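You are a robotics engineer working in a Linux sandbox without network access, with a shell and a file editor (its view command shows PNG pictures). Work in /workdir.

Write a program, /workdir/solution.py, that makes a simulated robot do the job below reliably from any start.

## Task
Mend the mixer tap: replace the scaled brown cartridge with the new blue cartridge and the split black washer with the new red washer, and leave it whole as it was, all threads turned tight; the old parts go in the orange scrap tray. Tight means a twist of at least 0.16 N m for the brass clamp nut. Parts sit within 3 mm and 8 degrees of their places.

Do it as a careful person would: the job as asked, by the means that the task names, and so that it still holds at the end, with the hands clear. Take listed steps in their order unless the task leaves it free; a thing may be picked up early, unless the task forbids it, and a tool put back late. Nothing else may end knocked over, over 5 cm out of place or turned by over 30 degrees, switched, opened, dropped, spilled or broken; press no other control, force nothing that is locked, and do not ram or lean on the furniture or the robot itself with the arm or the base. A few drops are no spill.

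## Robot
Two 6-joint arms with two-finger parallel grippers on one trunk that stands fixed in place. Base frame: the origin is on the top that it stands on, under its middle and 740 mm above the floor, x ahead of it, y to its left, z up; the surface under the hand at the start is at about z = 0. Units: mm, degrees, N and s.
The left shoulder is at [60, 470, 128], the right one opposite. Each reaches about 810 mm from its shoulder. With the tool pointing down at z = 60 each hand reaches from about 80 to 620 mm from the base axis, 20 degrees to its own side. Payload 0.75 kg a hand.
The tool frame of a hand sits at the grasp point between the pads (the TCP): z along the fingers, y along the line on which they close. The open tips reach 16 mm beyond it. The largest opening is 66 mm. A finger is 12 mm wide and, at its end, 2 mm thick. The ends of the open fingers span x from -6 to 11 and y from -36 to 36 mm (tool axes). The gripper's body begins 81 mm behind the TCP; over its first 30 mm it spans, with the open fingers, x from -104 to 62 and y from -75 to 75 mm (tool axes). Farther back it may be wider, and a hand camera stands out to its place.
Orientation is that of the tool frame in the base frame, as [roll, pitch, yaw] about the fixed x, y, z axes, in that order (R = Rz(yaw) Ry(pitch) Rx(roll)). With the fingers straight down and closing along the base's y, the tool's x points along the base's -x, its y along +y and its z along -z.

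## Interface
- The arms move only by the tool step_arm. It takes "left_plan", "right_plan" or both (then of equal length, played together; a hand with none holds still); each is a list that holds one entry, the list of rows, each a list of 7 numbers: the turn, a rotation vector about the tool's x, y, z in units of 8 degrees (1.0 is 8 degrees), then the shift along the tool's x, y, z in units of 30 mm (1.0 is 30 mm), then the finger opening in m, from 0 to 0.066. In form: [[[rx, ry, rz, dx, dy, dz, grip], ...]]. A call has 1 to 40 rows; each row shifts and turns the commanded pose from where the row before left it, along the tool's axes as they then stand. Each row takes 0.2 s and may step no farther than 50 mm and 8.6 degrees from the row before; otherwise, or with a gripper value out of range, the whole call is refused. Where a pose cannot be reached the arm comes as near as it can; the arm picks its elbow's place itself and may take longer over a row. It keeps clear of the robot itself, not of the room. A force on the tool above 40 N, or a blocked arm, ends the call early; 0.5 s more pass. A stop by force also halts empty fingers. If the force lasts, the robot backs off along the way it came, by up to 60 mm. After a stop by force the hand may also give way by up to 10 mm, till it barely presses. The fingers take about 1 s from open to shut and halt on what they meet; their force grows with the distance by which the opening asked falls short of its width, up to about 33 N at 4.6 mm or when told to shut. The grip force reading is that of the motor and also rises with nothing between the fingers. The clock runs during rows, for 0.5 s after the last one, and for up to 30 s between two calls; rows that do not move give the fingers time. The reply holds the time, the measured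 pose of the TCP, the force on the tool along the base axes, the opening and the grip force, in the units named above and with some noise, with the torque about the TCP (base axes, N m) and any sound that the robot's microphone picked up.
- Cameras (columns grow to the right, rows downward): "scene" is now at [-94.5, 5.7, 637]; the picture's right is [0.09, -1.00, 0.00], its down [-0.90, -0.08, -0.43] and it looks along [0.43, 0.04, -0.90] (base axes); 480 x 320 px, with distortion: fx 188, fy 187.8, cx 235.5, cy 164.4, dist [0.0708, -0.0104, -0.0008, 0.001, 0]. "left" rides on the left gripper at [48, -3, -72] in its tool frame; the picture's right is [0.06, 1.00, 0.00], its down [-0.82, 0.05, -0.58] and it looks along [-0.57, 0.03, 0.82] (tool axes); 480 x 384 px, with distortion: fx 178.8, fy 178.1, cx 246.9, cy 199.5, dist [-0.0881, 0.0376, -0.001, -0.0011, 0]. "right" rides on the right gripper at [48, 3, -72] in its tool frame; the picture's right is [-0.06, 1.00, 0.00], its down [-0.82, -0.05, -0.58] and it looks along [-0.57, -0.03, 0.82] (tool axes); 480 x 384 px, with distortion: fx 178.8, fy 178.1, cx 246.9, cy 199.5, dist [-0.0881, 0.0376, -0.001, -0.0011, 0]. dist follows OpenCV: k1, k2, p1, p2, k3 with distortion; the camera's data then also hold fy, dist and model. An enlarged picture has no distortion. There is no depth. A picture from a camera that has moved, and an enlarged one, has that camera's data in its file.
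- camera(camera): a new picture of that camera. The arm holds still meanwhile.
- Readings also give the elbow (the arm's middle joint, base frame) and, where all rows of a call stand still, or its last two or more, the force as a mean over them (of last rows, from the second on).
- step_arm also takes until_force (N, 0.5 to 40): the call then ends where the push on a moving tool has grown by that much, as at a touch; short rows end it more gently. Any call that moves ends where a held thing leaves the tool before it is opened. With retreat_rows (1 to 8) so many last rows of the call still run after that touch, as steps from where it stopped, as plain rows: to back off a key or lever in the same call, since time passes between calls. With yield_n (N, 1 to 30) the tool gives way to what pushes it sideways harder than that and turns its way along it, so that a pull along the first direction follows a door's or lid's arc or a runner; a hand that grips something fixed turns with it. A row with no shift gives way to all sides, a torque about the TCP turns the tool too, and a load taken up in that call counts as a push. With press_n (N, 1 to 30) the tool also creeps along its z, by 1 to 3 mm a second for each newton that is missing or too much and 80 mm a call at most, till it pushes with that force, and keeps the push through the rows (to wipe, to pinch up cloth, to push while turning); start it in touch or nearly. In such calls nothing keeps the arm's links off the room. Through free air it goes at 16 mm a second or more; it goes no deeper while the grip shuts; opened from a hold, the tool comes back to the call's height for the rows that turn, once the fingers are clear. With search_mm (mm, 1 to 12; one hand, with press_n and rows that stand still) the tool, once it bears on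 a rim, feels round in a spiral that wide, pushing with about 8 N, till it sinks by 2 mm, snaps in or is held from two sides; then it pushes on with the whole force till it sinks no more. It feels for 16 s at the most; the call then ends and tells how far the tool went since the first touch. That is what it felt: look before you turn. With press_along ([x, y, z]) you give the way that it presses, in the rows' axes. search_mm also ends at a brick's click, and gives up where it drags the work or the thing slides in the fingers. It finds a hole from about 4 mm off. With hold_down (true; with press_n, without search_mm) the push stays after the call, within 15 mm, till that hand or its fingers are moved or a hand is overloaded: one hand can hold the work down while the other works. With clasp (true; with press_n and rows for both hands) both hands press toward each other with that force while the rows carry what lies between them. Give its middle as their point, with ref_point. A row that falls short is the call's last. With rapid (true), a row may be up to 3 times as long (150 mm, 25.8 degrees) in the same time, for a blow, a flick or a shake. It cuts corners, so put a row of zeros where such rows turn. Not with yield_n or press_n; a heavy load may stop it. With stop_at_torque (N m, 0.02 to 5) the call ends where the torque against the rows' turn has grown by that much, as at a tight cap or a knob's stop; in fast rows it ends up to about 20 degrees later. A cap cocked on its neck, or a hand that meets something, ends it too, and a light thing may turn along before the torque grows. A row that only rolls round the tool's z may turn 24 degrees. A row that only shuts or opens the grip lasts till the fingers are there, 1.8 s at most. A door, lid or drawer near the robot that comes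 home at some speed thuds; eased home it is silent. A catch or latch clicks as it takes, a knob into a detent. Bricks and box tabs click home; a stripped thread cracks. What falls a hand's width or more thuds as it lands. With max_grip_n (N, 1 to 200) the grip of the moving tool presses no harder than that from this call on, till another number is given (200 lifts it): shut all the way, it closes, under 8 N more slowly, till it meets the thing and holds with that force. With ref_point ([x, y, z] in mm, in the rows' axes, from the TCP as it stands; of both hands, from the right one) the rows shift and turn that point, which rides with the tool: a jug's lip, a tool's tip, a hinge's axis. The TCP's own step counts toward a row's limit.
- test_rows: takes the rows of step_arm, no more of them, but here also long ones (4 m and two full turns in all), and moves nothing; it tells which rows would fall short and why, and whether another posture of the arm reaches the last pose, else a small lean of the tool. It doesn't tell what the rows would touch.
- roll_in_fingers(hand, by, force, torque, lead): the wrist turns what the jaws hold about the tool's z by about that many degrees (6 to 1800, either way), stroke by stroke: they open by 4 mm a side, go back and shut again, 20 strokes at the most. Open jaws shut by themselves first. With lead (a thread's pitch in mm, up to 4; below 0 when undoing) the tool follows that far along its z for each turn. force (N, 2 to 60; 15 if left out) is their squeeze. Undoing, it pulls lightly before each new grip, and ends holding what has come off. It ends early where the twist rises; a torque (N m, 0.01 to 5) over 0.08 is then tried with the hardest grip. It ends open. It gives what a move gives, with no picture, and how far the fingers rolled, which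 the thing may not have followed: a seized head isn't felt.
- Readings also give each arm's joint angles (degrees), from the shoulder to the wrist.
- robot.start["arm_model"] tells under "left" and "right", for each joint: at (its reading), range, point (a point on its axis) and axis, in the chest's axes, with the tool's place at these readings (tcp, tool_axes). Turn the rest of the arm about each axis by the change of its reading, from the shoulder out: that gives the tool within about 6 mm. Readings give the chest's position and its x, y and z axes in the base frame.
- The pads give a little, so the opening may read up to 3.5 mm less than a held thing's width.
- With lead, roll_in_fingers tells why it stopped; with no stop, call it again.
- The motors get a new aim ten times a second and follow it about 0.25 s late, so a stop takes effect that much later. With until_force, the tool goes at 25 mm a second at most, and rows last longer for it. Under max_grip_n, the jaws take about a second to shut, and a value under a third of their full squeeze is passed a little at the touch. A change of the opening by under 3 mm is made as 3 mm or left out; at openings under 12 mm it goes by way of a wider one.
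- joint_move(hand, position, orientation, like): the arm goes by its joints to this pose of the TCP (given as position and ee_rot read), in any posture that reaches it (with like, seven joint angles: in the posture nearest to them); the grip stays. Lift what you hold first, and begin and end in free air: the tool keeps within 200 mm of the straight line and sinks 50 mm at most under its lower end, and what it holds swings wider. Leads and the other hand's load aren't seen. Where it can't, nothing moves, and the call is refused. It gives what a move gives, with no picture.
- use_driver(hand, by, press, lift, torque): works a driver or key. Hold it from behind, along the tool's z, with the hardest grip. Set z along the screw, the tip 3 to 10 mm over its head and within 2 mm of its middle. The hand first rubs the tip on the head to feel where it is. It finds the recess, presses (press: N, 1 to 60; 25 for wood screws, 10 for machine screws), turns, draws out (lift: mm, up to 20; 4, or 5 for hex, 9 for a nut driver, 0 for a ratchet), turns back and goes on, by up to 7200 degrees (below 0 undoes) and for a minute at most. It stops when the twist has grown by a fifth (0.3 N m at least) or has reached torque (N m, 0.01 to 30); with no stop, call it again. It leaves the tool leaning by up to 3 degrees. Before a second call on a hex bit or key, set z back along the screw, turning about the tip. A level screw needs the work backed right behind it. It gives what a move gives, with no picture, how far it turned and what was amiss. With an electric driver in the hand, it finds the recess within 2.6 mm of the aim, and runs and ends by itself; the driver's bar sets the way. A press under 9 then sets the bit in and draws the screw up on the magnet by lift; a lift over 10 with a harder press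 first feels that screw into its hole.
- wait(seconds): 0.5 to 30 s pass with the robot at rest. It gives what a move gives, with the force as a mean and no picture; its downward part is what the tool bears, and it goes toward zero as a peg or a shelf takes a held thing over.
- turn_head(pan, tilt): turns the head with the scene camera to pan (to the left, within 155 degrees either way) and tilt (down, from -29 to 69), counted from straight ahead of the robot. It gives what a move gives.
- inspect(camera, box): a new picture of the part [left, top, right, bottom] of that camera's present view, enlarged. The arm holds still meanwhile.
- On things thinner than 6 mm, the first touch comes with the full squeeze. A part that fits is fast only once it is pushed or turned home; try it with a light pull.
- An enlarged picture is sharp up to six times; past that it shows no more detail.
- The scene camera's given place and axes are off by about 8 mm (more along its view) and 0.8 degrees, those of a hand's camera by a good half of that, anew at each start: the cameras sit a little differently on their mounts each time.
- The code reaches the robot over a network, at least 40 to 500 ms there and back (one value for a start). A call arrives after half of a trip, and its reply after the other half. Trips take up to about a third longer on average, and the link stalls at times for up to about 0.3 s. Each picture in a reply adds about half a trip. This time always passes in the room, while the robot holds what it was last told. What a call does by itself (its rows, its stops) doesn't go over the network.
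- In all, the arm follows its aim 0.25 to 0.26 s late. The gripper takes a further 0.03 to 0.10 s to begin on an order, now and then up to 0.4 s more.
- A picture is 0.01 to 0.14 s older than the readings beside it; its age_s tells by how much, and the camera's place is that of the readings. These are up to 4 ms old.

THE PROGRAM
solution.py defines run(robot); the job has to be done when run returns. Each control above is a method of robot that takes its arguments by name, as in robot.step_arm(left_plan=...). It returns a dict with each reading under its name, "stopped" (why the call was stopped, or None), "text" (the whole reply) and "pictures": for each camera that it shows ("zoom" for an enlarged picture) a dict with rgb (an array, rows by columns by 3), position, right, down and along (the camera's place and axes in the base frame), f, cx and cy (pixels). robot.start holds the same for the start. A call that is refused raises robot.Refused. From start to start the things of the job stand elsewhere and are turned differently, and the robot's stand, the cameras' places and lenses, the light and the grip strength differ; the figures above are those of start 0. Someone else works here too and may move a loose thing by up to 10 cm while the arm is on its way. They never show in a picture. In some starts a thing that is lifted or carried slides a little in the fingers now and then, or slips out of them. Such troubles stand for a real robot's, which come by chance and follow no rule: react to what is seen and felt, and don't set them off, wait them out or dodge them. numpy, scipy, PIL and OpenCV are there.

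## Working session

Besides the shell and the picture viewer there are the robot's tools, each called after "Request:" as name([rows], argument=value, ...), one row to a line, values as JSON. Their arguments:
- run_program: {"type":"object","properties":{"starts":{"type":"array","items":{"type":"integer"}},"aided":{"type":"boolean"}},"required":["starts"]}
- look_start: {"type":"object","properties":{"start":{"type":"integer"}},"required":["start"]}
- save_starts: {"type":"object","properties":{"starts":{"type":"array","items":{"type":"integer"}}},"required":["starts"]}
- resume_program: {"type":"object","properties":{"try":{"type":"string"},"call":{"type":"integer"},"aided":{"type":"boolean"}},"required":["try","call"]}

Start 0 reads:
time_s: 0.0
left_position: [310.9, 168.4, 297.8]
left_ee_rot: [179.3, -0.5, 179.8]
left_force: [1.0, -0.1, -0.1]
left_moment: [-0.06, 0.02, -0.02]
left_opening: 66.0
left_gripper_force: 0.1
left_joint angles: [50.3, 9.3, 0.0, 64.7, 0.0, 106.9, 50.0]
left_elbow: [127.9, 388.0, 415.0]
right_position: [271.8, -97.7, 297.5]
right_ee_rot: [-179.3, -0.4, -179.8]
right_force: [0.4, 1.1, 1.2]
right_moment: [0.0, 0.08, 0.01]
right_opening: 66.0
right_gripper_force: 0.0
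right_joint angles: [60.4, 17.9, 0.0, 52.2, 0.0, 110.7, 60.1]
right_elbow: [134.2, -341.3, 395.1]
chest position: [0.1, -0.1, 127.9]
chest axes: [[1.0, -0.0002, 0.0], [0.0002, 1.0, 0.0], [0.0, 0.0, 1.0]]
head pan, tilt: [5.0, 64.6]
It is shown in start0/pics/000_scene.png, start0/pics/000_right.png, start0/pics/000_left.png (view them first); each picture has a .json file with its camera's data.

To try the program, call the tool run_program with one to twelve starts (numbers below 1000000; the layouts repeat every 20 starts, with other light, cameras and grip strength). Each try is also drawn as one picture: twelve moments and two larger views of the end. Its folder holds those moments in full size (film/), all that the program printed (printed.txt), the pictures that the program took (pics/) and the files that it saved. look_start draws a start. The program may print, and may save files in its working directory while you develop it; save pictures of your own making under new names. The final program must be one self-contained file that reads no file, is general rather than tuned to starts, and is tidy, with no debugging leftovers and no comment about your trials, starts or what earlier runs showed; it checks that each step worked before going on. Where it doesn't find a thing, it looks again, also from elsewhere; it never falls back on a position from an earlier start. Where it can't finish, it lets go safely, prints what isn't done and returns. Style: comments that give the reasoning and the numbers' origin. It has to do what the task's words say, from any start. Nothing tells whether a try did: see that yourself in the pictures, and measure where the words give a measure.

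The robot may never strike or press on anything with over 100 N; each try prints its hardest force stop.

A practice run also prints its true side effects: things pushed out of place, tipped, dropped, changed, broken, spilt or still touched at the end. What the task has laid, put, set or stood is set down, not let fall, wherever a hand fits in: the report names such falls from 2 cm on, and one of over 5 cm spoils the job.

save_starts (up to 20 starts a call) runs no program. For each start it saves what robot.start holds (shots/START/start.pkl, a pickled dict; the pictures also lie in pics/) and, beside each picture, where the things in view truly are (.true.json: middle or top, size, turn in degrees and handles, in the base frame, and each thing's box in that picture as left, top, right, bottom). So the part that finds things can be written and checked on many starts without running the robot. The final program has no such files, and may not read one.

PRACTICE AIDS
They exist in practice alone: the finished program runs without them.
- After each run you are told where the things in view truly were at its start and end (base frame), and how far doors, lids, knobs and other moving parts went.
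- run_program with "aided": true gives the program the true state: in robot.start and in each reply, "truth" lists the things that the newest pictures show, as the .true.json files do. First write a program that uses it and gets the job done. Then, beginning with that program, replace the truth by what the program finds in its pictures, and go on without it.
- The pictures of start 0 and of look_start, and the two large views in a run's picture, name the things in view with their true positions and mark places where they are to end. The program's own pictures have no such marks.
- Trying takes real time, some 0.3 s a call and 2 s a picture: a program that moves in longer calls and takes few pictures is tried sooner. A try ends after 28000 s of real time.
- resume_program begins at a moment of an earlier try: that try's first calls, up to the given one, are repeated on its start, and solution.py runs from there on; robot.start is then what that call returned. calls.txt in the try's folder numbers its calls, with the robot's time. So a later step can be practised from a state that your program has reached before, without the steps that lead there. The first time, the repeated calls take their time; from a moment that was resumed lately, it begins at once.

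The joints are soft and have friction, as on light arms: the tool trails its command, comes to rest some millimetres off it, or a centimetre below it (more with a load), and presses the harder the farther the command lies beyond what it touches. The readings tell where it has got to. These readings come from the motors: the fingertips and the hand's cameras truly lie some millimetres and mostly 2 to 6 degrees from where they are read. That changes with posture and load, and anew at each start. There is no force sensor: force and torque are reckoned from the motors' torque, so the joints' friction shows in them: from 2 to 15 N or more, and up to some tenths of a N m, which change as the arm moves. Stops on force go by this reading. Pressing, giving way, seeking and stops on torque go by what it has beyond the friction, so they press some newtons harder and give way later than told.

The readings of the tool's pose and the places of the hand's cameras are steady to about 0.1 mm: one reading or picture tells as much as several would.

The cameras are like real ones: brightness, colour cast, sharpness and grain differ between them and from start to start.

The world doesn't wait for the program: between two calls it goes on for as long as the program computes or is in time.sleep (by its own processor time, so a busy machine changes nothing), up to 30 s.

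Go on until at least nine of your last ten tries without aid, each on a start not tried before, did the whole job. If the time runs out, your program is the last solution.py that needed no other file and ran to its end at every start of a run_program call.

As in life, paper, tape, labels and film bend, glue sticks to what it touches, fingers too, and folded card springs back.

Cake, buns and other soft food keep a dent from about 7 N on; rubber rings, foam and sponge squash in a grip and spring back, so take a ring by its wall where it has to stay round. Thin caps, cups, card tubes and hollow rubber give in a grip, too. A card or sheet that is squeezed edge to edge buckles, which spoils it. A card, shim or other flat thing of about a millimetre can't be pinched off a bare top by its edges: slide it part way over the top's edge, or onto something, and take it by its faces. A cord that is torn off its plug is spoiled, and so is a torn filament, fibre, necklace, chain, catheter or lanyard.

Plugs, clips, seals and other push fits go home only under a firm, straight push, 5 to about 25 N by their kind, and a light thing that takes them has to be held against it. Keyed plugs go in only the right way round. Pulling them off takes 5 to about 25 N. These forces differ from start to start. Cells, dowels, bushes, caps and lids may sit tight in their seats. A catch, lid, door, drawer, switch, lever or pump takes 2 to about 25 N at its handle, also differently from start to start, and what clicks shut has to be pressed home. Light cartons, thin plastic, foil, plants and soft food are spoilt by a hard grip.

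```bash
cd /workdir; ls -laR . | head -50; cat start0/pics/*.json; nproc; free -g; python3 -c "import cv2, scipy, numpy; print(cv2.__version__, scipy.__version__, numpy.__version__)"
```

```text
.:
total 16
drwxr-xr-x  4 agent agent 4096 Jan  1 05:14 .
drwxr-xr-x 22 root  root  4096 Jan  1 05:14 ..
drwxr-xr-x  2 agent agent 4096 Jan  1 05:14 pics
drwxr-xr-x  3 agent agent 4096 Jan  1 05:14 start0

./pics:
total 8
drwxr-xr-x 2 agent agent 4096 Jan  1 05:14 .
drwxr-xr-x 4 agent agent 4096 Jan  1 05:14 ..

./start0:
total 12
drwxr-xr-x 3 agent agent 4096 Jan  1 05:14 .
drwxr-xr-x 4 agent agent 4096 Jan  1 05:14 ..
drwxr-xr-x 2 agent agent 4096 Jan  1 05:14 pics

./start0/pics:
total 720
drwxr-xr-x 2 agent agent   4096 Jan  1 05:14 .
drwxr-xr-x 3 agent agent   4096 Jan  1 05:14 ..
-rw-r--r-- 1 agent agent    273 Jan  1  1970 000_left.json
-rw-r--r-- 1 agent agent 265377 Jan  1  1970 000_left.png
-rw-r--r-- 1 agent agent    275 Jan  1  1970 000_right.json
-rw-r--r-- 1 agent agent 209449 Jan  1  1970 000_right.png
-rw-r--r-- 1 agent agent    271 Jan  1  1970 000_scene.json
-rw-r--r-- 1 agent agent 236701 Jan  1  1970 000_scene.png
{"position": [264.0, 164.8, 369.4], "right": [-0.0563, 0.9984, 0.0125], "down": [0.8214, 0.0391, 0.569], "along": [0.5675, 0.0423, -0.8223], "f": 178.8, "cx": 246.9, "cy": 199.5, "fy": 178.1, "dist": [-0.0881, 0.0376, -0.001, -0.0011, 0], "model": "radial", "age_s": 0.126}{"position": [225.9, -94.9, 368.7], "right": [0.0559, 0.9983, -0.0121], "down": [0.8203, -0.039, 0.5706], "along": [0.5692, -0.0417, -0.8211], "f": 178.8, "cx": 246.9, "cy": 199.5, "fy": 178.1, "dist": [-0.0881, 0.0376, -0.001, -0.0011, 0], "model": "radial", "age_s": 0.128}{"position": [-94.5, 5.7, 637.0], "right": [0.0866, -0.9962, 0.0], "down": [-0.8999, -0.0783, -0.4291], "along":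 [0.4274, 0.0372, -0.9033], "f": 188.0, "cx": 235.5, "cy": 164.4, "fy": 187.8, "dist": [0.0708, -0.0104, -0.0008, 0.001, 0], "model": "radial", "age_s": 0.107}2
               total        used        free      shared  buff/cache   available
Mem:               3           0           3           0           0           3
Swap:              0           0           0
4.12.0 1.16.1 2.3.5
```

View /workdir/start0/pics/000_scene.png

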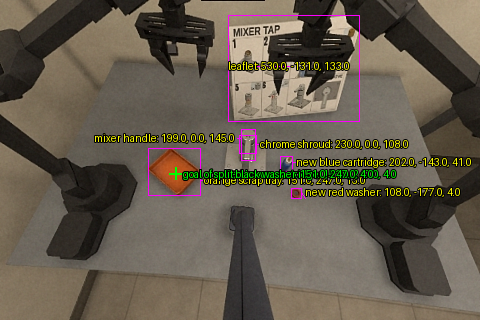

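View /workdir/start0/pics/000_right.png

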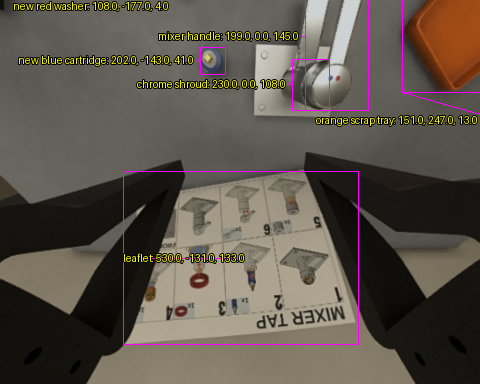

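View /workdir/start0/pics/000_left.png

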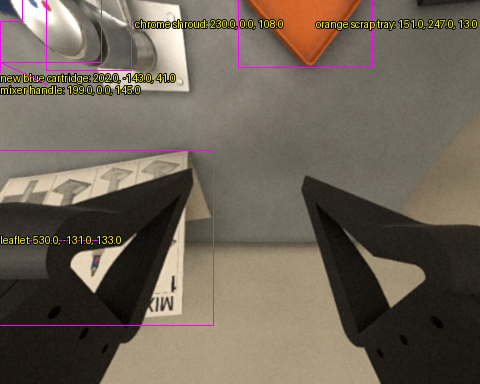

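Request:
save_starts(starts=[0,1,2,3,4,5,6,7,8,9,10,11,12,13,14,15,16,17,18,19])

```text
shots/0: start.pkl, pics/000_scene.true.json, pics/000_right.true.json, pics/000_left.true.json
shots/1: start.pkl, pics/000_scene.true.json, pics/000_right.true.json, pics/000_left.true.json
shots/2: start.pkl, pics/000_scene.true.json, pics/000_right.true.json, pics/000_left.true.json
shots/3: start.pkl, pics/000_scene.true.json, pics/000_right.true.json, pics/000_left.true.json
shots/4: start.pkl, pics/000_scene.true.json, pics/000_right.true.json, pics/000_left.true.json
shots/5: start.pkl, pics/000_scene.true.json, pics/000_right.true.json, pics/000_left.true.json
shots/6: start.pkl, pics/000_scene.true.json, pics/000_right.true.json, pics/000_left.true.json
shots/7: start.pkl, pics/000_scene.true.json, pics/000_right.true.json, pics/000_left.true.json
shots/8: start.pkl, pics/000_scene.true.json, pics/000_right.true.json, pics/000_left.true.json
shots/9: start.pkl, pics/000_scene.true.json, pics/000_right.true.json, pics/000_left.true.json
shots/10: start.pkl, pics/000_scene.true.json, pics/000_right.true.json, pics/000_left.true.json
shots/11: start.pkl, pics/000_scene.true.json, pics/000_right.true.json, pics/000_left.true.json
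shots/12: start.pkl, pics/000_scene.true.json, pics/000_right.true.json, pics/000_left.true.json
shots/13: start.pkl, pics/000_scene.true.json, pics/000_right.true.json, pics/000_left.true.json
shots/14: start.pkl, pics/000_scene.true.json, pics/000_right.true.json, pics/000_left.true.json
shots/15: start.pkl, pics/000_scene.true.json, pics/000_right.true.json, pics/000_left.true.json
shots/16: start.pkl, pics/000_scene.true.json, pics/000_right.true.json, pics/000_left.true.json
shots/17: start.pkl, pics/000_scene.true.json, pics/000_right.true.json, pics/000_left.true.json
shots/18: start.pkl, pics/000_scene.true.json, pics/000_right.true.json, pics/000_left.true.json
shots/19: start.pkl, pics/000_scene.true.json, pics/000_right.true.json, pics/000_left.true.json
```

Request:
look_start(start=1)

```text
time_s: 0.0
left_position: [283.4, 55.1, 296.9]
left_ee_rot: [179.2, -0.4, 179.7]
left_force: [0.5, 1.1, -0.6]
left_moment: [-0.03, -0.02, -0.03]
left_opening: 66.0
left_gripper_force: 0.1
left_joint angles: [61.7, 33.3, 0.0, 26.6, 0.0, 121.0, 61.3]
left_elbow: [161.9, 281.1, 346.0]
right_position: [320.7, -268.5, 298.5]
right_ee_rot: [-179.5, -0.5, -179.9]
right_force: [-0.2, 0.3, -0.6]
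right_moment: [-0.03, 0.03, 0.02]
right_opening: 66.0
right_gripper_force: 0.1
right_joint angles: [37.7, -3.8, 0.0, 80.9, 0.0, 103.6, 37.6]
right_elbow: [90.8, -445.9, 431.0]
chest position: [0.0, -0.1, 128.1]
chest axes: [[1.0, -0.0002, 0.0], [0.0002, 1.0, 0.0], [0.0, 0.0, 1.0]]
head pan, tilt: [14.4, 65.7]
pictures: runs/002_start1/pics/000_scene.png, runs/002_start1/pics/000_right.png, runs/002_start1/pics/000_left.png
```

```bash
cd /workdir; cat shots/0/pics/*.true.json; echo; python3 -c "
import pickle
d=pickle.load(open('shots/0/start.pkl','rb'))
for k,v in d.items():
    if k=='pictures':
        for c,p in v.items():
            print(c,{a:(b if a!='rgb' else b.shape) for a,b in p.items()})
    else: print(k,repr(v))
"
```

```text
{"time_s": 0.0, "things": [{"name": "new blue cartridge", "centre": [202.0, -143.0, 41.0], "size": [30.0, 33.0, 82.0], "yaw": 46.0, "tilt": 0, "foot_top_z": [0.0, 82.0], "box": [-101, -73, 22, 21]}, {"name": "new red washer", "centre": [108.0, -177.0, 4.0], "size": [31.0, 31.0, 8.0], "yaw": 168.0, "tilt": 0, "foot_top_z": [0.0, 8.0]}, {"name": "chrome shroud", "centre": [230.0, 0.0, 108.0], "size": [51.0, 51.0, 44.0], "yaw": -90.0, "tilt": 0, "foot_top_z": [86.0, 131.0], "box": [46, -20, 131, 70]}, {"name": "mixer handle", "centre": [199.0, 0.0, 145.0], "size": [44.0, 105.0, 21.0], "yaw": -90.0, "tilt": 0, "foot_top_z": [135.0, 156.0], "box": [-6, -47, 101, 62]}, {"name": "scrap tray", "top": [151.0, 247.0, 4.0], "size": [144.0, 104.0], "yaw": -124.0}, {"name": "leaflet", "centre": [530.0, -131.0, 133.0], "size": [420.0, 193.0, 265.0], "yaw": -79.0, "tilt": 0, "foot_top_z": [0.0, 265.0], "box": [-17, 150, 213, 325]}, {"name": "orange scrap tray", "centre": [151.0, 247.0, 13.0], "size": [150.0, 110.0, 25.0], "yaw": -124.0, "tilt": 0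, "foot_top_z": [0.0, 25.0], "box": [238, -19, 372, 67]}]}{"time_s": 0.0, "things": [{"name": "new blue cartridge", "centre": [202.0, -143.0, 41.0], "size": [30.0, 33.0, 82.0], "yaw": 46.0, "tilt": 0, "foot_top_z": [0.0, 82.0], "box": [200, 47, 225, 74]}, {"name": "new red washer", "centre": [108.0, -177.0, 4.0], "size": [31.0, 31.0, 8.0], "yaw": 168.0, "tilt": 0, "foot_top_z": [0.0, 8.0], "box": [175, -15, 195, -5]}, {"name": "chrome shroud", "centre": [230.0, 0.0, 108.0], "size": [51.0, 51.0, 44.0], "yaw": -90.0, "tilt": 0, "foot_top_z": [86.0, 131.0], "box": [292, 59, 329, 110]}, {"name": "mixer handle", "centre": [199.0, 0.0, 145.0], "size": [44.0, 105.0, 21.0], "yaw": -90.0, "tilt": 0, "foot_top_z": [135.0, 156.0], "box": [305, -18, 368, 110]}, {"name": "scrap tray", "top": [151.0, 247.0, 4.0], "size": [144.0, 104.0], "yaw": -124.0}, {"name": "leaflet", "centre": [530.0, -131.0, 133.0], "size": [420.0, 193.0, 265.0], "yaw": -79.0, "tilt": 0, "foot_top_z": [0.0, 265.0], "box": [123, 171, 358, 344]}, {"name": "orange scrap tray", "centre": [151.0, 247.0, 13.0], "size": [150.0, 110.0, 25.0], "yaw": -124.0, "tilt": 0, "foot_top_z": [0.0, 25.0], "box": [402, -79, 594, 92]}]}{"time_s": 0.0, "things": [{"name": "new blue cartridge", "centre": [202.0, -143.0, 41.0], "size": [30.0, 33.0, 82.0], "yaw": 46.0, "tilt": 0, "foot_top_z": [0.0, 82.0], "box": [280, 156, 292, 171]}, {"name": "new red washer", "centre": [108.0, -177.0, 4.0], "size": [31.0, 31.0, 8.0], "yaw": 168.0, "tilt": 0, "foot_top_z": [0.0, 8.0], "box": [291, 188, 301, 198]}, {"name": "chrome shroud", "centre": [230.0, 0.0, 108.0], "size": [51.0, 51.0, 44.0], "yaw": -90.0, "tilt": 0, "foot_top_z": [86.0, 131.0], "box": [239, 135, 256, 153]}, {"name": "mixer handle", "centre": [199.0, 0.0, 145.0], "size": [44.0, 105.0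, 21.0], "yaw": -90.0, "tilt": 0, "foot_top_z": [135.0, 156.0], "box": [241, 129, 255, 160]}, {"name": "scrap tray", "top": [151.0, 247.0, 4.0], "size": [144.0, 104.0], "yaw": -124.0}, {"name": "leaflet", "centre": [530.0, -131.0, 133.0], "size": [420.0, 193.0, 265.0], "yaw": -79.0, "tilt": 0, "foot_top_z": [0.0, 265.0], "box": [228, 15, 359, 121]}, {"name": "orange scrap tray", "centre": [151.0, 247.0, 13.0], "size": [150.0, 110.0, 25.0], "yaw": -124.0, "tilt": 0, "foot_top_z": [0.0, 25.0], "box": [148, 148, 200, 195]}]}
stopped None
text 'time_s: 0.0\nleft_position: [310.9, 168.4, 297.8]\nleft_ee_rot: [179.3, -0.5, 179.8]\nleft_force: [1.0, -0.1, -0.1]\nleft_moment: [-0.06, 0.02, -0.02]\nleft_opening: 66.0\nleft_gripper_force: 0.1\nleft_joint angles: [50.3, 9.3, 0.0, 64.7, 0.0, 106.9, 50.0]\nleft_elbow: [127.9, 388.0, 415.0]\nright_position: [271.8, -97.7, 297.5]\nright_ee_rot: [-179.3, -0.4, -179.8]\nright_force: [0.4, 1.1, 1.2]\nright_moment: [0.0, 0.08, 0.01]\nright_opening: 66.0\nright_gripper_force: 0.0\nright_joint angles: [60.4, 17.9, 0.0, 52.2, 0.0, 110.7, 60.1]\nright_elbow: [134.2, -341.3, 395.1]\nchest position: [0.1, -0.1, 127.9]\nchest axes: [[1.0, -0.0002, 0.0], [0.0002, 1.0, 0.0], [0.0, 0.0, 1.0]]\nhead pan, tilt: [5.0, 64.6]'
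time_s 0.0
left_position [310.9, 168.4, 297.8]
left_ee_rot [179.3, -0.5, 179.8]
left_force [1.0, -0.1, -0.1]
left_moment [-0.06, 0.02, -0.02]
left_opening 66.0
left_gripper_force 0.1
left_joint angles [50.3, 9.3, 0.0, 64.7, 0.0, 106.9, 50.0]
left_elbow [127.9, 388.0, 415.0]
right_position [271.8, -97.7, 297.5]
right_ee_rot [-179.3, -0.4, -179.8]
right_force [0.4, 1.1, 1.2]
right_moment [0.0, 0.08, 0.01]
right_opening 66.0
right_gripper_force 0.0
right_joint angles [60.4, 17.9, 0.0, 52.2, 0.0, 110.7, 60.1]
right_elbow [134.2, -341.3, 395.1]
chest position [0.1, -0.1, 127.9]
chest axes [[1.0, -0.0002, 0.0], [0.0002, 1.0, 0.0], [0.0, 0.0, 1.0]]
head pan, tilt [5.0, 64.6]
scene {'position': array([-94.5,   5.7, 637. ]), 'right': array([ 0.0866, -0.9962,  0.    ]), 'down': array([-0.8999, -0.0783, -0.4291]), 'along': array([ 0.4274,  0.0372, -0.9033]), 'f': 188.0, 'cx': 235.5, 'cy': 164.4, 'fy': 187.8, 'dist': array([ 0.0708, -0.0104, -0.0008,  0.001 ,  0.    ]), 'model': 'radial', 'age_s': 0.107, 'rgb': (320, 480, 3)}
right {'position': array([225.9, -94.9, 368.7]), 'right': array([ 0.0559,  0.9983, -0.0121]), 'down': array([ 0.8203, -0.039 ,  0.5706]), 'along': array([ 0.5692, -0.0417, -0.8211]), 'f': 178.8, 'cx': 246.9, 'cy': 199.5, 'fy': 178.1, 'dist': array([-0.0881,  0.0376, -0.001 , -0.0011,  0.    ]), 'model': 'radial', 'age_s': 0.128, 'rgb': (384, 480, 3)}
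left {'position': array([264. , 164.8, 369.4]), 'right': array([-0.0563,  0.9984,  0.0125]), 'down': array([0.8214, 0.0391, 0.569 ]), 'along': array([ 0.5675,  0.0423, -0.8223]), 'f': 178.8, 'cx': 246.9, 'cy': 199.5, 'fy': 178.1, 'dist': array([-0.0881,  0.0376, -0.001 , -0.0011,  0.    ]), 'model': 'radial', 'age_s': 0.126, 'rgb': (384, 480, 3)}
arm_model {'left': {'at': [50.27, 9.25, 0.01, 64.68, -0.02, 106.91, 50.0], 'range': [[-175.0, 175.0], [-104.0, 70.0], [0.0, 0.0], [2.0, 178.0], [-175.0, 175.0], [-105.0, 126.0], [-175.0, 175.0]], 'point': [[60.0, 470.0, -48.0], [60.0, 470.0, 0.0], [60.0, 470.0, 0.0], [128.4, 387.7, 286.6], [251.3, 239.9, 341.9], [312.7, 166.0, 369.6], [311.7, 167.2, 264.8]], 'axis': [[0.0, 0.0, -1.0], [0.769, 0.6392, 0.0], [0.0, 0.0, 0.0], [0.769, 0.6392, 0.0], [-0.6143, 0.739, -0.2767], [0.769, 0.6393, 0.0003], [0.0093, -0.0116, 0.9999]], 'slides': [False, False, False, False, False, False, False], 'tcp': [310.9, 168.3, 169.8], 'tool_axes': [[-1.0, 0.0036, 0.0085], [0.0037, 0.9999, 0.0116], [-0.0085, 0.0116, -0.9999]]}, 'right': {'at': [60.37, 17.9, 0.0, 52.24, 0.01, 110.7, 60.12], 'range': [[-175.0, 175.0], [-104.0, 70.0], [0.0, 0.0], [2.0, 178.0], [-175.0, 175.0], [-105.0, 126.0], [-175.0, 175.0]], 'point': [[60.0, -470.0, -48.0], [60.0, -470.0, 0.0], [60.0, -470.0, 0.0], [133.6, -340.6, 267.2], [226.6, -177.1, 335.2], [273.1, -95.4, 369.2], [272.3, -96.7, 264.4]], 'axis': [[0.0, 0.0, 1.0], [-0.8692, 0.4944, 0.0], [0.0, 0.0, 0.0], [-0.8692, 0.4944, 0.0], [0.465, 0.8175, 0.3399], [-0.8693, 0.4943, 0.0002], [-0.0073, -0.0125, -0.9999]], 'slides': [False, False, False, False, False, False, False], 'tcp': [271.7, -97.8, 169.5], 'tool_axes': [[-1.0, -0.0036, 0.0066], [-0.0037, 0.9999, -0.0124], [-0.0065, -0.0124, -0.9999]]}}
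```

```bash
cd /workdir; python3 -c "
import json,glob
for s in range(20):
    seen={}
    for f in glob.glob(f'shots/{s}/pics/*.true.json'):
        d=json.load(open(f))
        th=d if isinstance(d,list) else d.get('things',d)
        for t in th:
            seen[t['name']]=t
    print(s)
    for n,t in sorted(seen.items()):
        print('   ',{k:v for k,v in t.items() if k not in('box',)})
" | head -150
```

```text
0
    {'name': 'chrome shroud', 'centre': [230.0, 0.0, 108.0], 'size': [51.0, 51.0, 44.0], 'yaw': -90.0, 'tilt': 0, 'foot_top_z': [86.0, 131.0]}
    {'name': 'leaflet', 'centre': [530.0, -131.0, 133.0], 'size': [420.0, 193.0, 265.0], 'yaw': -79.0, 'tilt': 0, 'foot_top_z': [0.0, 265.0]}
    {'name': 'mixer handle', 'centre': [199.0, 0.0, 145.0], 'size': [44.0, 105.0, 21.0], 'yaw': -90.0, 'tilt': 0, 'foot_top_z': [135.0, 156.0]}
    {'name': 'new blue cartridge', 'centre': [202.0, -143.0, 41.0], 'size': [30.0, 33.0, 82.0], 'yaw': 46.0, 'tilt': 0, 'foot_top_z': [0.0, 82.0]}
    {'name': 'new red washer', 'centre': [108.0, -177.0, 4.0], 'size': [31.0, 31.0, 8.0], 'yaw': 168.0, 'tilt': 0, 'foot_top_z': [0.0, 8.0]}
    {'name': 'orange scrap tray', 'centre': [151.0, 247.0, 13.0], 'size': [150.0, 110.0, 25.0], 'yaw': -124.0, 'tilt': 0, 'foot_top_z': [0.0, 25.0]}
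    {'name': 'scrap tray', 'top': [151.0, 247.0, 4.0], 'size': [144.0, 104.0], 'yaw': -124.0}
1
    {'name': 'chrome shroud', 'centre': [330.0, -100.0, 108.0], 'size': [51.0, 51.0, 44.0], 'yaw': -90.0, 'tilt': 0, 'foot_top_z': [86.0, 131.0]}
    {'name': 'leaflet', 'centre': [545.0, -69.0, 133.0], 'size': [420.0, 193.0, 265.0], 'yaw': -99.0, 'tilt': 0, 'foot_top_z': [0.0, 265.0]}
    {'name': 'mixer handle', 'centre': [299.0, -100.0, 145.0], 'size': [44.0, 105.0, 21.0], 'yaw': -90.0, 'tilt': 0, 'foot_top_z': [135.0, 156.0]}
    {'name': 'new blue cartridge', 'centre': [91.0, -143.0, 41.0], 'size': [30.0, 33.0, 82.0], 'yaw': 93.0, 'tilt': 0, 'foot_top_z': [0.0, 82.0]}
    {'name': 'new red washer', 'centre': [246.0, -264.0, 4.0], 'size': [31.0, 31.0, 8.0], 'yaw': 54.0, 'tilt': 0, 'foot_top_z': [0.0, 8.0]}
    {'name': 'orange scrap tray', 'centre': [215.0, 119.0, 13.0], 'size': [150.0, 110.0, 25.0], 'yaw': -61.0, 'tilt': 0, 'foot_top_z': [0.0, 25.0]}
    {'name': 'scrap tray', 'top': [215.0, 119.0, 4.0], 'size': [144.0, 104.0], 'yaw': -61.0}
2
    {'name': 'chrome shroud', 'centre': [280.0, -50.0, 108.0], 'size': [51.0, 51.0, 44.0], 'yaw': -90.0, 'tilt': 0, 'foot_top_z': [86.0, 131.0]}
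    {'name': 'leaflet', 'centre': [491.0, 2.0, 133.0], 'size': [420.0, 193.0, 265.0], 'yaw': -94.0, 'tilt': 0, 'foot_top_z': [0.0, 265.0]}
    {'name': 'mixer handle', 'centre': [249.0, -50.0, 145.0], 'size': [44.0, 105.0, 21.0], 'yaw': -90.0, 'tilt': 0, 'foot_top_z': [135.0, 156.0]}
    {'name': 'new blue cartridge', 'centre': [154.0, -116.0, 41.0], 'size': [30.0, 33.0, 82.0], 'yaw': -81.0, 'tilt': 0, 'foot_top_z': [0.0, 82.0]}
    {'name': 'new red washer', 'centre': [224.0, -211.0, 4.0], 'size': [31.0, 31.0, 8.0], 'yaw': 60.0, 'tilt': 0, 'foot_top_z': [0.0, 8.0]}
    {'name': 'orange scrap tray', 'centre': [185.0, 256.0, 13.0], 'size': [150.0, 110.0, 25.0], 'yaw': -96.0, 'tilt': 0, 'foot_top_z': [0.0, 25.0]}
    {'name': 'scrap tray', 'top': [185.0, 256.0, 4.0], 'size': [144.0, 104.0], 'yaw': -96.0}
3
    {'name': 'chrome shroud', 'centre': [330.0, -50.0, 108.0], 'size': [51.0, 51.0, 44.0], 'yaw': -90.0, 'tilt': 0, 'foot_top_z': [86.0, 131.0]}
    {'name': 'leaflet', 'centre': [622.0, -69.0, 133.0], 'size': [420.0, 193.0, 265.0], 'yaw': -78.0, 'tilt': 0, 'foot_top_z': [0.0, 265.0]}
    {'name': 'mixer handle', 'centre': [299.0, -50.0, 145.0], 'size': [44.0, 105.0, 21.0], 'yaw': -90.0, 'tilt': 0, 'foot_top_z': [135.0, 156.0]}
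    {'name': 'new blue cartridge', 'centre': [299.0, -272.0, 41.0], 'size': [30.0, 33.0, 82.0], 'yaw': -156.0, 'tilt': 0, 'foot_top_z': [0.0, 82.0]}
    {'name': 'new red washer', 'centre': [184.0, -147.0, 4.0], 'size': [31.0, 31.0, 8.0], 'yaw': 82.0, 'tilt': 0, 'foot_top_z': [0.0, 8.0]}
    {'name': 'orange scrap tray', 'centre': [185.0, 193.0, 13.0], 'size': [150.0, 110.0, 25.0], 'yaw': -94.0, 'tilt': 0, 'foot_top_z': [0.0, 25.0]}
    {'name': 'scrap tray', 'top': [185.0, 193.0, 4.0], 'size': [144.0, 104.0], 'yaw': -94.0}
4
    {'name': 'chrome shroud', 'centre': [330.0, 50.0, 108.0], 'size': [51.0, 51.0, 44.0], 'yaw': -90.0, 'tilt': 0, 'foot_top_z': [86.0, 131.0]}
    {'name': 'leaflet', 'centre': [577.0, 112.0, 133.0], 'size': [420.0, 193.0, 265.0], 'yaw': -110.0, 'tilt': 0, 'foot_top_z': [0.0, 265.0]}
    {'name': 'mixer handle', 'centre': [300.0, 50.0, 145.0], 'size': [44.0, 105.0, 21.0], 'yaw': -90.0, 'tilt': 0, 'foot_top_z': [135.0, 156.0]}
    {'name': 'new blue cartridge', 'centre': [245.0, -234.0, 41.0], 'size': [30.0, 33.0, 82.0], 'yaw': 122.0, 'tilt': 0, 'foot_top_z': [0.0, 82.0]}
    {'name': 'new red washer', 'centre': [323.0, -104.0, 4.0], 'size': [31.0, 31.0, 8.0], 'yaw': -51.0, 'tilt': 0, 'foot_top_z': [0.0, 8.0]}
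    {'name': 'orange scrap tray', 'centre': [180.0, 213.0, 13.0], 'size': [150.0, 110.0, 25.0], 'yaw': -63.0, 'tilt': 0, 'foot_top_z': [0.0, 25.0]}
    {'name': 'scrap tray', 'top': [180.0, 213.0, 4.0], 'size': [144.0, 104.0], 'yaw': -63.0}
5
    {'name': 'chrome shroud', 'centre': [330.0, 0.0, 108.0], 'size': [51.0, 51.0, 44.0], 'yaw': -90.0, 'tilt': 0, 'foot_top_z': [86.0, 131.0]}
    {'name': 'leaflet', 'centre': [529.0, 85.0, 133.0], 'size': [420.0, 193.0, 265.0], 'yaw': -89.0, 'tilt': 0, 'foot_top_z': [0.0, 265.0]}
    {'name': 'mixer handle', 'centre': [299.0, 0.0, 145.0], 'size': [44.0, 105.0, 21.0], 'yaw': -90.0, 'tilt': 0, 'foot_top_z': [135.0, 156.0]}
    {'name': 'new blue cartridge', 'centre': [101.0, -144.0, 41.0], 'size': [30.0, 33.0, 82.0], 'yaw': 82.0, 'tilt': 0, 'foot_top_z': [0.0, 82.0]}
    {'name': 'new red washer', 'centre': [373.0, -112.0, 4.0], 'size': [31.0, 31.0, 8.0], 'yaw': -155.0, 'tilt': 0, 'foot_top_z': [0.0, 8.0]}
    {'name': 'orange scrap tray', 'centre': [176.0, 138.0, 13.0], 'size': [150.0, 110.0, 25.0], 'yaw': -69.0, 'tilt': 0, 'foot_top_z': [0.0, 25.0]}
    {'name': 'scrap tray', 'top': [176.0, 138.0, 4.0], 'size': [144.0, 104.0], 'yaw': -69.0}
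6
    {'name': 'chrome shroud', 'centre': [180.0, -50.0, 108.0], 'size': [51.0, 51.0, 44.0], 'yaw': -90.0, 'tilt': 0, 'foot_top_z': [86.0, 131.0]}
    {'name': 'leaflet', 'centre': [459.0, -134.0, 133.0], 'size': [420.0, 193.0, 265.0], 'yaw': -72.0, 'tilt': 0, 'foot_top_z': [0.0, 265.0]}
    {'name': 'mixer handle', 'centre': [149.0, -50.0, 145.0], 'size': [44.0, 105.0, 21.0], 'yaw': -90.0, 'tilt': 0, 'foot_top_z': [135.0, 156.0]}
    {'name': 'new blue cartridge', 'centre': [141.0, -213.0, 41.0], 'size': [30.0, 33.0, 82.0], 'yaw': 115.0, 'tilt': 0, 'foot_top_z': [0.0, 82.0]}
    {'name': 'new red washer', 'centre': [216.0, -268.0, 4.0], 'size': [31.0, 31.0, 8.0], 'yaw': -72.0, 'tilt': 0, 'foot_top_z': [0.0, 8.0]}
    {'name': 'orange scrap tray', 'centre': [147.0, 260.0, 13.0], 'size': [150.0, 110.0, 25.0], 'yaw': -95.0, 'tilt': 0, 'foot_top_z': [0.0, 25.0]}
    {'name': 'scrap tray', 'top': [147.0, 260.0, 4.0], 'size': [144.0, 104.0], 'yaw': -95.0}
7
    {'name': 'chrome shroud', 'centre': [180.0, -50.0, 108.0], 'size': [51.0, 51.0, 44.0], 'yaw': -90.0, 'tilt': 0, 'foot_top_z': [86.0, 131.0]}
    {'name': 'leaflet', 'centre': [412.0, -37.0, 133.0], 'size': [420.0, 193.0, 265.0], 'yaw': -94.0, 'tilt': 0, 'foot_top_z': [0.0, 265.0]}
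    {'name': 'mixer handle', 'centre': [149.0, -50.0, 145.0], 'size': [44.0, 105.0, 21.0], 'yaw': -90.0, 'tilt': 0, 'foot_top_z': [135.0, 156.0]}
    {'name': 'new blue cartridge', 'centre': [237.0, 75.0, 41.0], 'size': [30.0, 33.0, 82.0], 'yaw': 101.0, 'tilt': 0, 'foot_top_z': [0.0, 82.0]}
    {'name': 'new red washer', 'centre': [76.0, -253.0, 4.0], 'size': [31.0, 31.0, 8.0], 'yaw': 8.0, 'tilt': 0, 'foot_top_z': [0.0, 8.0]}
    {'name': 'orange scrap tray', 'centre': [193.0, 217.0, 13.0], 'size': [150.0, 110.0, 25.0], 'yaw': -125.0, 'tilt': 0, 'foot_top_z': [0.0, 25.0]}
    {'name': 'scrap tray', 'top': [193.0, 217.0, 4.0], 'size': [144.0, 104.0], 'yaw': -125.0}
8
    {'name': 'chrome shroud', 'centre': [330.0, -100.0, 108.0], 'size': [51.0, 51.0, 44.0], 'yaw': -90.0, 'tilt': 0, 'foot_top_z': [86.0, 131.0]}
    {'name': 'leaflet', 'centre': [670.0, -227.0, 133.0], 'size': [420.0, 193.0, 265.0], 'yaw': -92.0, 'tilt': 0, 'foot_top_z': [0.0, 265.0]}
    {'name': 'mixer handle', 'centre': [299.0, -100.0, 145.0], 'size': [44.0, 105.0, 21.0], 'yaw': -90.0, 'tilt': 0, 'foot_top_z': [135.0, 156.0]}
    {'name': 'new blue cartridge', 'centre': [416.0, -177.0, 41.0], 'size': [30.0, 33.0, 82.0], 'yaw': 123.0, 'tilt': 0, 'foot_top_z': [0.0, 82.0]}
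    {'name': 'new red washer', 'centre': [278.0, -239.0, 4.0], 'size': [31.0, 31.0, 8.0], 'yaw': -155.0, 'tilt': 0, 'foot_top_z': [0.0, 8.0]}
    {'name': 'orange scrap tray', 'centre': [287.0, 160.0, 13.0], 'size': [150.0, 110.0, 25.0], 'yaw': -74.0, 'tilt': 0, 'foot_top_z': [0.0, 25.0]}
    {'name': 'scrap tray', 'top': [287.0, 160.0, 4.0], 'size': [144.0, 104.0], 'yaw': -74.0}
9
    {'name': 'chrome shroud', 'centre': [330.0, -50.0, 108.0], 'size': [51.0, 51.0, 44.0], 'yaw': -90.0, 'tilt': 0, 'foot_top_z': [86.0, 131.0]}
    {'name': 'leaflet', 'centre': [561.0, -25.0, 133.0], 'size': [420.0, 193.0, 265.0], 'yaw': -75.0, 'tilt': 0, 'foot_top_z': [0.0, 265.0]}
    {'name': 'mixer handle', 'centre': [299.0, -50.0, 145.0], 'size': [44.0, 105.0, 21.0], 'yaw': -90.0, 'tilt': 0, 'foot_top_z': [135.0, 156.0]}
    {'name': 'new blue cartridge', 'centre': [157.0, -159.0, 41.0], 'size': [30.0, 33.0, 82.0], 'yaw': -97.0, 'tilt': 0, 'foot_top_z': [0.0, 82.0]}
    {'name': 'new red washer', 'centre': [301.0, -284.0, 4.0], 'size': [31.0, 31.0, 8.0], 'yaw': -8.0, 'tilt': 0, 'foot_top_z': [0.0, 8.0]}
    {'name': 'orange scrap tray', 'centre': [260.0, 108.0, 13.0], 'size': [150.0, 110.0, 25.0], 'yaw': -127.0, 'tilt': 0, 'foot_top_z': [0.0, 25.0]}
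    {'name': 'scrap tray', 'top': [260.0, 108.0, 4.0], 'size': [144.0, 104.0], 'yaw': -127.0}
10
    {'name': 'chrome shroud', 'centre': [330.0, 0.0, 108.0], 'size': [51.0, 51.0, 44.0], 'yaw': -90.0, 'tilt': 0, 'foot_top_z': [86.0, 131.0]}
    {'name': 'leaflet', 'centre': [600.0, -8.0, 133.0], 'size': [420.0, 193.0, 265.0], 'yaw': -74.0, 'tilt': 0, 'foot_top_z': [0.0, 265.0]}
    {'name': 'mixer handle', 'centre': [299.0, 0.0, 145.0], 'size': [44.0, 105.0, 21.0], 'yaw': -90.0, 'tilt': 0, 'foot_top_z': [135.0, 156.0]}
    {'name': 'new blue cartridge', 'centre': [143.0, -43.0, 41.0], 'size': [30.0, 33.0, 82.0], 'yaw': -92.0, 'tilt': 0, 'foot_top_z': [0.0, 82.0]}
    {'name': 'new red washer', 'centre': [375.0, -165.0, 4.0], 'size': [31.0, 31.0, 8.0], 'yaw': 98.0, 'tilt': 0, 'foot_top_z': [0.0, 8.0]}
    {'name': 'orange scrap tray', 'centre': [194.0, 145.0, 13.0], 'size': [150.0, 110.0, 25.0], 'yaw': -112.0, 'tilt': 0, 'foot_top_z': [0.0, 25.0]}
    {'name': 'scrap tray', 'top': [194.0, 145.0, 4.0], 'size': [144.0, 104.0], 'yaw': -112.0}
11
    {'name': 'chrome shroud', 'centre': [280.0, -50.0, 108.0], 'size': [51.0, 51.0, 44.0], 'yaw': -90.0, 'tilt': 0, 'foot_top_z': [86.0, 131.0]}
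    {'name': 'leaflet', 'centre': [568.0, 68.0, 133.0], 'size': [420.0, 193.0, 265.0], 'yaw': -86.0, 'tilt': 0, 'foot_top_z': [0.0, 265.0]}
    {'name': 'mixer handle', 'centre': [249.0, -50.0, 145.0], 'size': [44.0, 105.0, 21.0], 'yaw': -90.0, 'tilt': 0, 'foot_top_z': [135.0, 156.0]}
    {'name': 'new blue cartridge', 'centre': [377.0, -132.0, 41.0], 'size': [30.0, 33.0, 82.0], 'yaw': 72.0, 'tilt': 0, 'foot_top_z': [0.0, 82.0]}
    {'name': 'new red washer', 'centre': [252.0, -215.0, 4.0], 'size': [31.0, 31.0, 8.0], 'yaw': 10.0, 'tilt': 0, 'foot_top_z': [0.0, 8.0]}
    {'name': 'orange scrap tray', 'centre': [386.0, 223.0, 13.0], 'size': [150.0, 110.0, 25.0], 'yaw': -89.0, 'tilt': 0, 'foot_top_z': [0.0, 25.0]}
    {'name': 'scrap tray', 'top': [386.0, 223.0, 4.0], 'size': [144.0, 104.0], 'yaw': -89.0}
12
    {'name': 'chrome shroud', 'centre': [230.0, 0.0, 108.0], 'size': [51.0, 51.0, 44.0], 'yaw': -90.0, 'tilt': 0, 'foot_top_z': [86.0, 131.0]}
    {'name': 'leaflet', 'centre': [433.0, -40.0, 133.0], 'size': [420.0, 193.0, 265.0], 'yaw': -99.0, 'tilt': 0, 'foot_top_z': [0.0, 265.0]}
    {'name': 'mixer handle', 'centre': [199.0, 0.0, 145.0], 'size': [44.0, 105.0, 21.0], 'yaw': -90.0, 'tilt': 0, 'foot_top_z': [135.0, 156.0]}
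    {'name': 'new blue cartridge', 'centre': [61.0, -126.0, 41.0], 'size': [30.0, 33.0, 82.0], 'yaw': -164.0, 'tilt': 0, 'foot_top_z': [0.0, 82.0]}
    {'name': 'new red washer', 'centre': [80.0, -29.0, 4.0], 'size': [31.0, 31.0, 8.0], 'yaw': 107.0, 'tilt': 0, 'foot_top_z': [0.0, 8.0]}
    {'name': 'orange scrap tray', 'centre': [162.0, 278.0, 13.0], 'size': [150.0, 110.0, 25.0], 'yaw': -80.0, 'tilt': 0, 'foot_top_z': [0.0, 25.0]}
    {'name': 'scrap tray', 'top': [162.0, 278.0, 4.0], 'size': [144.0, 104.0], 'yaw': -80.0}
13
    {'name': 'chrome shroud', 'centre': [280.0, -50.0, 108.0], 'size': [51.0, 51.0, 44.0], 'yaw': -90.0, 'tilt': 0, 'foot_top_z': [86.0, 131.0]}
    {'name': 'leaflet', 'centre': [554.0, -162.0, 133.0], 'size': [420.0, 193.0, 265.0], 'yaw': -104.0, 'tilt': 0, 'foot_top_z': [0.0, 265.0]}
    {'name': 'mixer handle', 'centre': [249.0, -50.0, 145.0], 'size': [44.0, 105.0, 21.0], 'yaw': -90.0, 'tilt': 0, 'foot_top_z': [135.0, 156.0]}
    {'name': 'new blue cartridge', 'centre': [150.0, -126.0, 41.0], 'size': [30.0, 33.0, 82.0], 'yaw': -114.0, 'tilt': 0, 'foot_top_z': [0.0, 82.0]}
    {'name': 'new red washer', 'centre': [180.0, -229.0, 4.0], 'size': [31.0, 31.0, 8.0], 'yaw': 1.0, 'tilt': 0, 'foot_top_z': [0.0, 8.0]}
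    {'name': 'orange scrap tray', 'centre': [327.0, 245.0, 13.0], 'size': [150.0, 110.0, 25.0], 'yaw': -94.0, 'tilt': 0, 'foot_top_z': [0.0, 25.0]}
    {'name': 'scrap tray', 'top': [327.0, 245.0, 4.0], 'size': [144.0, 104.0], 'yaw': -94.0}
14
    {'name': 'chrome shroud', 'centre': [230.0, -100.0, 108.0], 'size': [51.0, 51.0, 44.0], 'yaw': -90.0, 'tilt': 0, 'foot_top_z': [86.0, 131.0]}
    {'name': 'leaflet', 'centre': [428.0, -218.0, 133.0], 'size': [420.0, 193.0, 265.0], 'yaw': -86.0, 'tilt': 0, 'foot_top_z': [0.0, 265.0]}
    {'name': 'mixer handle', 'centre': [199.0, -100.0, 145.0], 'size': [44.0, 105.0, 21.0], 'yaw': -90.0, 'tilt': 0, 'foot_top_z': [135.0, 156.0]}
    {'name': 'new blue cartridge', 'centre': [234.0, -266.0, 41.0], 'size': [30.0, 33.0, 82.0], 'yaw': 173.0, 'tilt': 0, 'foot_top_z': [0.0, 82.0]}
    {'name': 'new red washer', 'centre': [269.0, -368.0, 4.0], 'size': [31.0, 31.0, 8.0], 'yaw': -87.0, 'tilt': 0, 'foot_top_z': [0.0, 8.0]}
    {'name': 'scrap tray', 'top': [112.0, 204.0, 4.0], 'size': [144.0, 104.0], 'yaw': -67.0}
15
    {'name': 'chrome shroud', 'centre': [330.0, -50.0, 108.0], 'size': [51.0, 51.0, 44.0], 'yaw': -90.0, 'tilt': 0, 'foot_top_z': [86.0, 131.0]}
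    {'name': 'leaflet', 'centre': [578.0, -180.0, 133.0], 'size': [420.0, 193.0, 265.0], 'yaw': -80.0, 'tilt': 0, 'foot_top_z': [0.0, 265.0]}
    {'name': 'mixer handle', 'centre': [299.0, -50.0, 145.0], 'size': [44.0, 105.0, 21.0], 'yaw': -90.0, 'tilt': 0, 'foot_top_z': [135.0, 156.0]}
    {'name': 'new blue cartridge', 'centre': [162.0, -269.0, 41.0], 'size': [30.0, 33.0, 82.0], 'yaw': -73.0, 'tilt': 0, 'foot_top_z': [0.0, 82.0]}
    {'name': 'new red washer', 'centre': [319.0, -309.0, 4.0], 'size': [31.0, 31.0, 8.0], 'yaw': 0.0, 'tilt': 0, 'foot_top_z': [0.0, 8.0]}
    {'name': 'orange scrap tray', 'centre': [286.0, 219.0, 13.0], 'size': [150.0, 110.0, 25.0], 'yaw': -112.0, 'tilt': 0, 'foot_top_z': [0.0, 25.0]}
    {'name': 'scrap tray', 'top': [286.0, 219.0, 4.0], 'size': [144.0, 104.0], 'yaw': -112.0}
16
    {'name': 'chrome shroud', 'centre': [330.0, -100.0, 108.0], 'size': [51.0, 51.0, 44.0], 'yaw': -90.0, 'tilt': 0, 'foot_top_z': [86.0, 131.0]}
    {'name': 'leaflet', 'centre': [555.0, -196.0, 133.0], 'size': [420.0, 193.0, 265.0], 'yaw': -102.0, 'tilt': 0, 'foot_top_z': [0.0, 265.0]}
    {'name': 'mixer handle', 'centre': [299.0, -100.0, 145.0], 'size': [44.0, 105.0, 21.0], 'yaw': -90.0, 'tilt': 0, 'foot_top_z': [135.0, 156.0]}
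    {'name': 'new blue cartridge', 'centre': [181.0, -334.0, 41.0], 'size': [30.0, 33.0, 82.0], 'yaw': -21.0, 'tilt': 0, 'foot_top_z': [0.0, 82.0]}
    {'name': 'new red washer', 'centre': [279.0, -288.0, 4.0], 'size': [31.0, 31.0, 8.0], 'yaw': -41.0, 'tilt': 0, 'foot_top_z': [0.0, 8.0]}
    {'name': 'scrap tray', 'top': [178.0, 145.0, 4.0], 'size': [144.0, 104.0], 'yaw': -89.0}
17
    {'name': 'chrome shroud', 'centre': [280.0, 0.0, 108.0], 'size': [51.0, 51.0, 44.0], 'yaw': -90.0, 'tilt': 0, 'foot_top_z': [86.0, 131.0]}
    {'name': 'leaflet', 'centre': [577.0, 83.0, 133.0], 'size': [420.0, 193.0, 265.0], 'yaw': -91.0, 'tilt': 0, 'foot_top_z': [0.0, 265.0]}
    {'name': 'mixer handle', 'centre': [249.0, 0.0, 145.0], 'size': [44.0, 105.0, 21.0], 'yaw': -90.0, 'tilt': 0, 'foot_top_z': [135.0, 156.0]}
    {'name': 'new blue cartridge', 'centre': [154.0, -67.0, 41.0], 'size': [30.0, 33.0, 82.0], 'yaw': -80.0, 'tilt': 0, 'foot_top_z': [0.0, 82.0]}
    {'name': 'new red washer', 'centre': [170.0, -262.0, 4.0], 'size': [31.0, 31.0, 8.0], 'yaw': 0.0, 'tilt': 0, 'foot_top_z': [0.0, 8.0]}
    {'name': 'orange scrap tray', 'centre': [335.0, 186.0, 13.0], 'size': [150.0, 110.0, 25.0], 'yaw': -126.0, 'tilt': 0, 'foot_top_z': [0.0, 25.0]}
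    {'name': 'scrap tray', 'top': [335.0, 186.0, 4.0], 'size': [144.0, 104.0], 'yaw': -126.0}
18
    {'name': 'chrome shroud', 'centre': [330.0, 0.0, 108.0], 'size': [51.0, 51.0, 44.0], 'yaw': -90.0, 'tilt': 0, 'foot_top_z': [86.0, 131.0]}
    {'name': 'leaflet', 'centre': [636.0, 20.0, 133.0], 'size': [420.0, 193.0, 265.0], 'yaw': -84.0, 'tilt': 0, 'foot_top_z': [0.0, 265.0]}
    {'name': 'mixer handle', 'centre': [299.0, 0.0, 145.0], 'size': [44.0, 105.0, 21.0], 'yaw': -90.0, 'tilt': 0, 'foot_top_z': [135.0, 156.0]}
    {'name': 'new blue cartridge', 'centre': [320.0, -150.0, 41.0], 'size': [30.0, 33.0, 82.0], 'yaw': 13.0, 'tilt': 0, 'foot_top_z': [0.0, 82.0]}
    {'name': 'new red washer', 'centre': [440.0, 58.0, 4.0], 'size': [31.0, 31.0, 8.0], 'yaw': -19.0, 'tilt': 0, 'foot_top_z': [0.0, 8.0]}
    {'name': 'orange scrap tray', 'centre': [212.0, 212.0, 13.0], 'size': [150.0, 110.0, 25.0], 'yaw': -98.0, 'tilt': 0, 'foot_top_z': [0.0, 25.0]}
    {'name': 'scrap tray', 'top': [212.0, 212.0, 4.0], 'size': [144.0, 104.0], 'yaw': -98.0}
```

```bash
cd /workdir; cat > solution.py <<'EOF'
import numpy as np
from PIL import Image
def run(robot):
    print([m for m in dir(robot) if not m.startswith('_')])
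    print(robot.start.get('truth'))
    r=robot.joint_move(hand='right',position=[250,-380,300],orientation=[180,0,180])
    print(r['text'])
    r=robot.joint_move(hand='left',position=[250,380,300],orientation=[180,0,180])
    print(r['text'])
    r=robot.turn_head(pan=-12,tilt=38)
    print(r['text'], r['pictures'].keys())
    r=robot.camera(camera='scene')
    print(r['text'])
    for box in ([170,110,310,210],[170,110,240,160],[240,110,310,160],[170,160,240,210],[240,160,310,210]):
        r=robot.inspect(camera='scene',box=box)
        print(r['text'])
        print({a:(b if a!='rgb' else b.shape) for a,b in r['pictures']['zoom'].items()})
    r=robot.turn_head(pan=0,tilt=58)
    r=robot.inspect(camera='scene',box=[200,125,280,185])
    r=robot.inspect(camera='scene',box=[260,140,340,200])
EOF
```

```text
(no output)
```

Request:
run_program(starts=[0], aided=true)

```text
start 0: the program ran to its end; ended at 7 s after 12 calls; force stops 0; side effects: none; picture: runs/003_start0/film.png
truly, at the start (base frame, mm): new blue cartridge middle [202.0, -143.0, 41.0], turned 46.0 degrees; new red washer middle [108.0, -177.0, 4.0], turned 168.0 degrees; chrome shroud middle [230.0, 0.0, 108.0], turned -90.0 degrees; mixer handle middle [199.0, 0.0, 145.0], turned -90.0 degrees; scrap tray top [151.0, 247.0, 4.0], turned -124.0 degrees; leaflet middle [530.0, -131.0, 133.0], turned -79.0 degrees; orange scrap tray middle [151.0, 247.0, 13.0], turned -124.0 degrees
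truly, at the end (base frame, mm): new blue cartridge middle [202.0, -143.0, 41.0], turned 46.0 degrees; new red washer middle [108.0, -177.0, 4.0], turned 168.0 degrees; chrome shroud middle [230.0, 0.0, 108.0], turned -90.0 degrees; mixer handle middle [199.0, 0.0, 145.0], turned -90.0 degrees; scrap tray top [151.0, 247.0, 4.0], turned -124.0 degrees; orange scrap tray middle [151.0, 247.0, 13.0], turned -124.0 degrees; leaflet middle [530.0, -131.0, 133.0], turned -79.0 degrees
 -0.02]
right_opening: 66.0
right_gripper_force: 0.0
right_joint angles: [25.5, -25.7, 0.0, 101.7, 0.1, 105.0, 25.2]
right_elbow: [-8.8, -502.8, 424.1]
chest position: [0.1, -0.1, 127.9]
chest axes: [[1.0, 0.0001, 0.0], [-0.0001, 1.0, 0.0], [0.0, 0.0, 1.0]]
head pan, tilt: [5.0, 64.6]
time_s: 4.7
left_position: [251.1, 378.9, 297.0]
left_ee_rot: [179.7, -0.9, -179.9]
left_force: [6.9, -2.9, 4.7]
left_moment: [0.09, 0.28, -0.01]
left_opening: 66.0
left_gripper_force: 0.1
left_joint angles: [25.4, -25.6, 0.0, 101.7, 0.1, 104.9, 25.5]
left_elbow: [-9.1, 502.8, 424.1]
right_position: [250.6, -378.8, 297.0]
right_ee_rot: [-179.7, -0.9, -179.7]
right_force: [5.6, 2.9, 5.8]
right_moment: [-0.08, 0.34, 0.02]
right_opening: 66.0
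right_gripper_force: 0.0
right_joint angles: [25.5, -25.7, 0.0, 101.7, 0.1, 105.0, 25.2]
right_elbow: [-8.8, -502.8, 424.1]
chest position: [0.1, -0.1, 127.9]
chest axes: [[1.0, 0.0, 0.0], [0.0, 1.0, 0.0], [0.0, 0.0, 1.0]]
head pan, tilt: [-11.9, 38.1] dict_keys([])
taken
3.21 times; it has an f, cx and cy of its own
{'position': array([-67.5, -19.5, 674.7]), 'right': array([-0.2063, -0.9785,  0.    ]), 'down': array([-0.6038,  0.1273, -0.7869]), 'along': array([ 0.7699, -0.1624, -0.6171]), 'f': 604.2, 'cx': 226.0, 'cy': 173.8, 'age_s': 0.112, 'rgb': (320, 480, 3)}
6.43 times; it has an f, cx and cy of its own
{'position': array([-67.5, -19.5, 674.7]), 'right': array([-0.2063, -0.9785,  0.    ]), 'down': array([-0.6038,  0.1273, -0.7869]), 'along': array([ 0.7699, -0.1624, -0.6171]), 'f': 1208.3, 'cx': 434.5, 'cy': 347.7, 'age_s': 0.105, 'rgb': (320, 480, 3)}
6.43 times; it has an f, cx and cy of its own
{'position': array([-67.5, -19.5, 674.7]), 'right': array([-0.2063, -0.9785,  0.    ]), 'down': array([-0.6038,  0.1273, -0.7869]), 'along': array([ 0.7699, -0.1624, -0.6171]), 'f': 1208.3, 'cx': -11.2, 'cy': 347.7, 'age_s': 0.109, 'rgb': (320, 480, 3)}
6.42 times; it has an f, cx and cy of its own
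{'position': array([-67.5, -19.5, 674.7]), 'right': array([-0.2063, -0.9785,  0.    ]), 'down': array([-0.6038,  0.1273, -0.7869]), 'along': array([ 0.7699, -0.1624, -0.6171]), 'f': 1206.4, 'cx': 434.1, 'cy': 28.1, 'age_s': 0.103, 'rgb': (320, 480, 3)}
6.42 times; it has an f, cx and cy of its own
{'position': array([-67.5, -19.5, 674.7]), 'right': array([-0.2063, -0.9785,  0.    ]), 'down': array([-0.6038,  0.1273, -0.7869]), 'along': array([ 0.7699, -0.1624, -0.6171]), 'f': 1206.4, 'cx': -10.8, 'cy': 28.1, 'age_s': 0.131, 'rgb': (320, 480, 3)}
```

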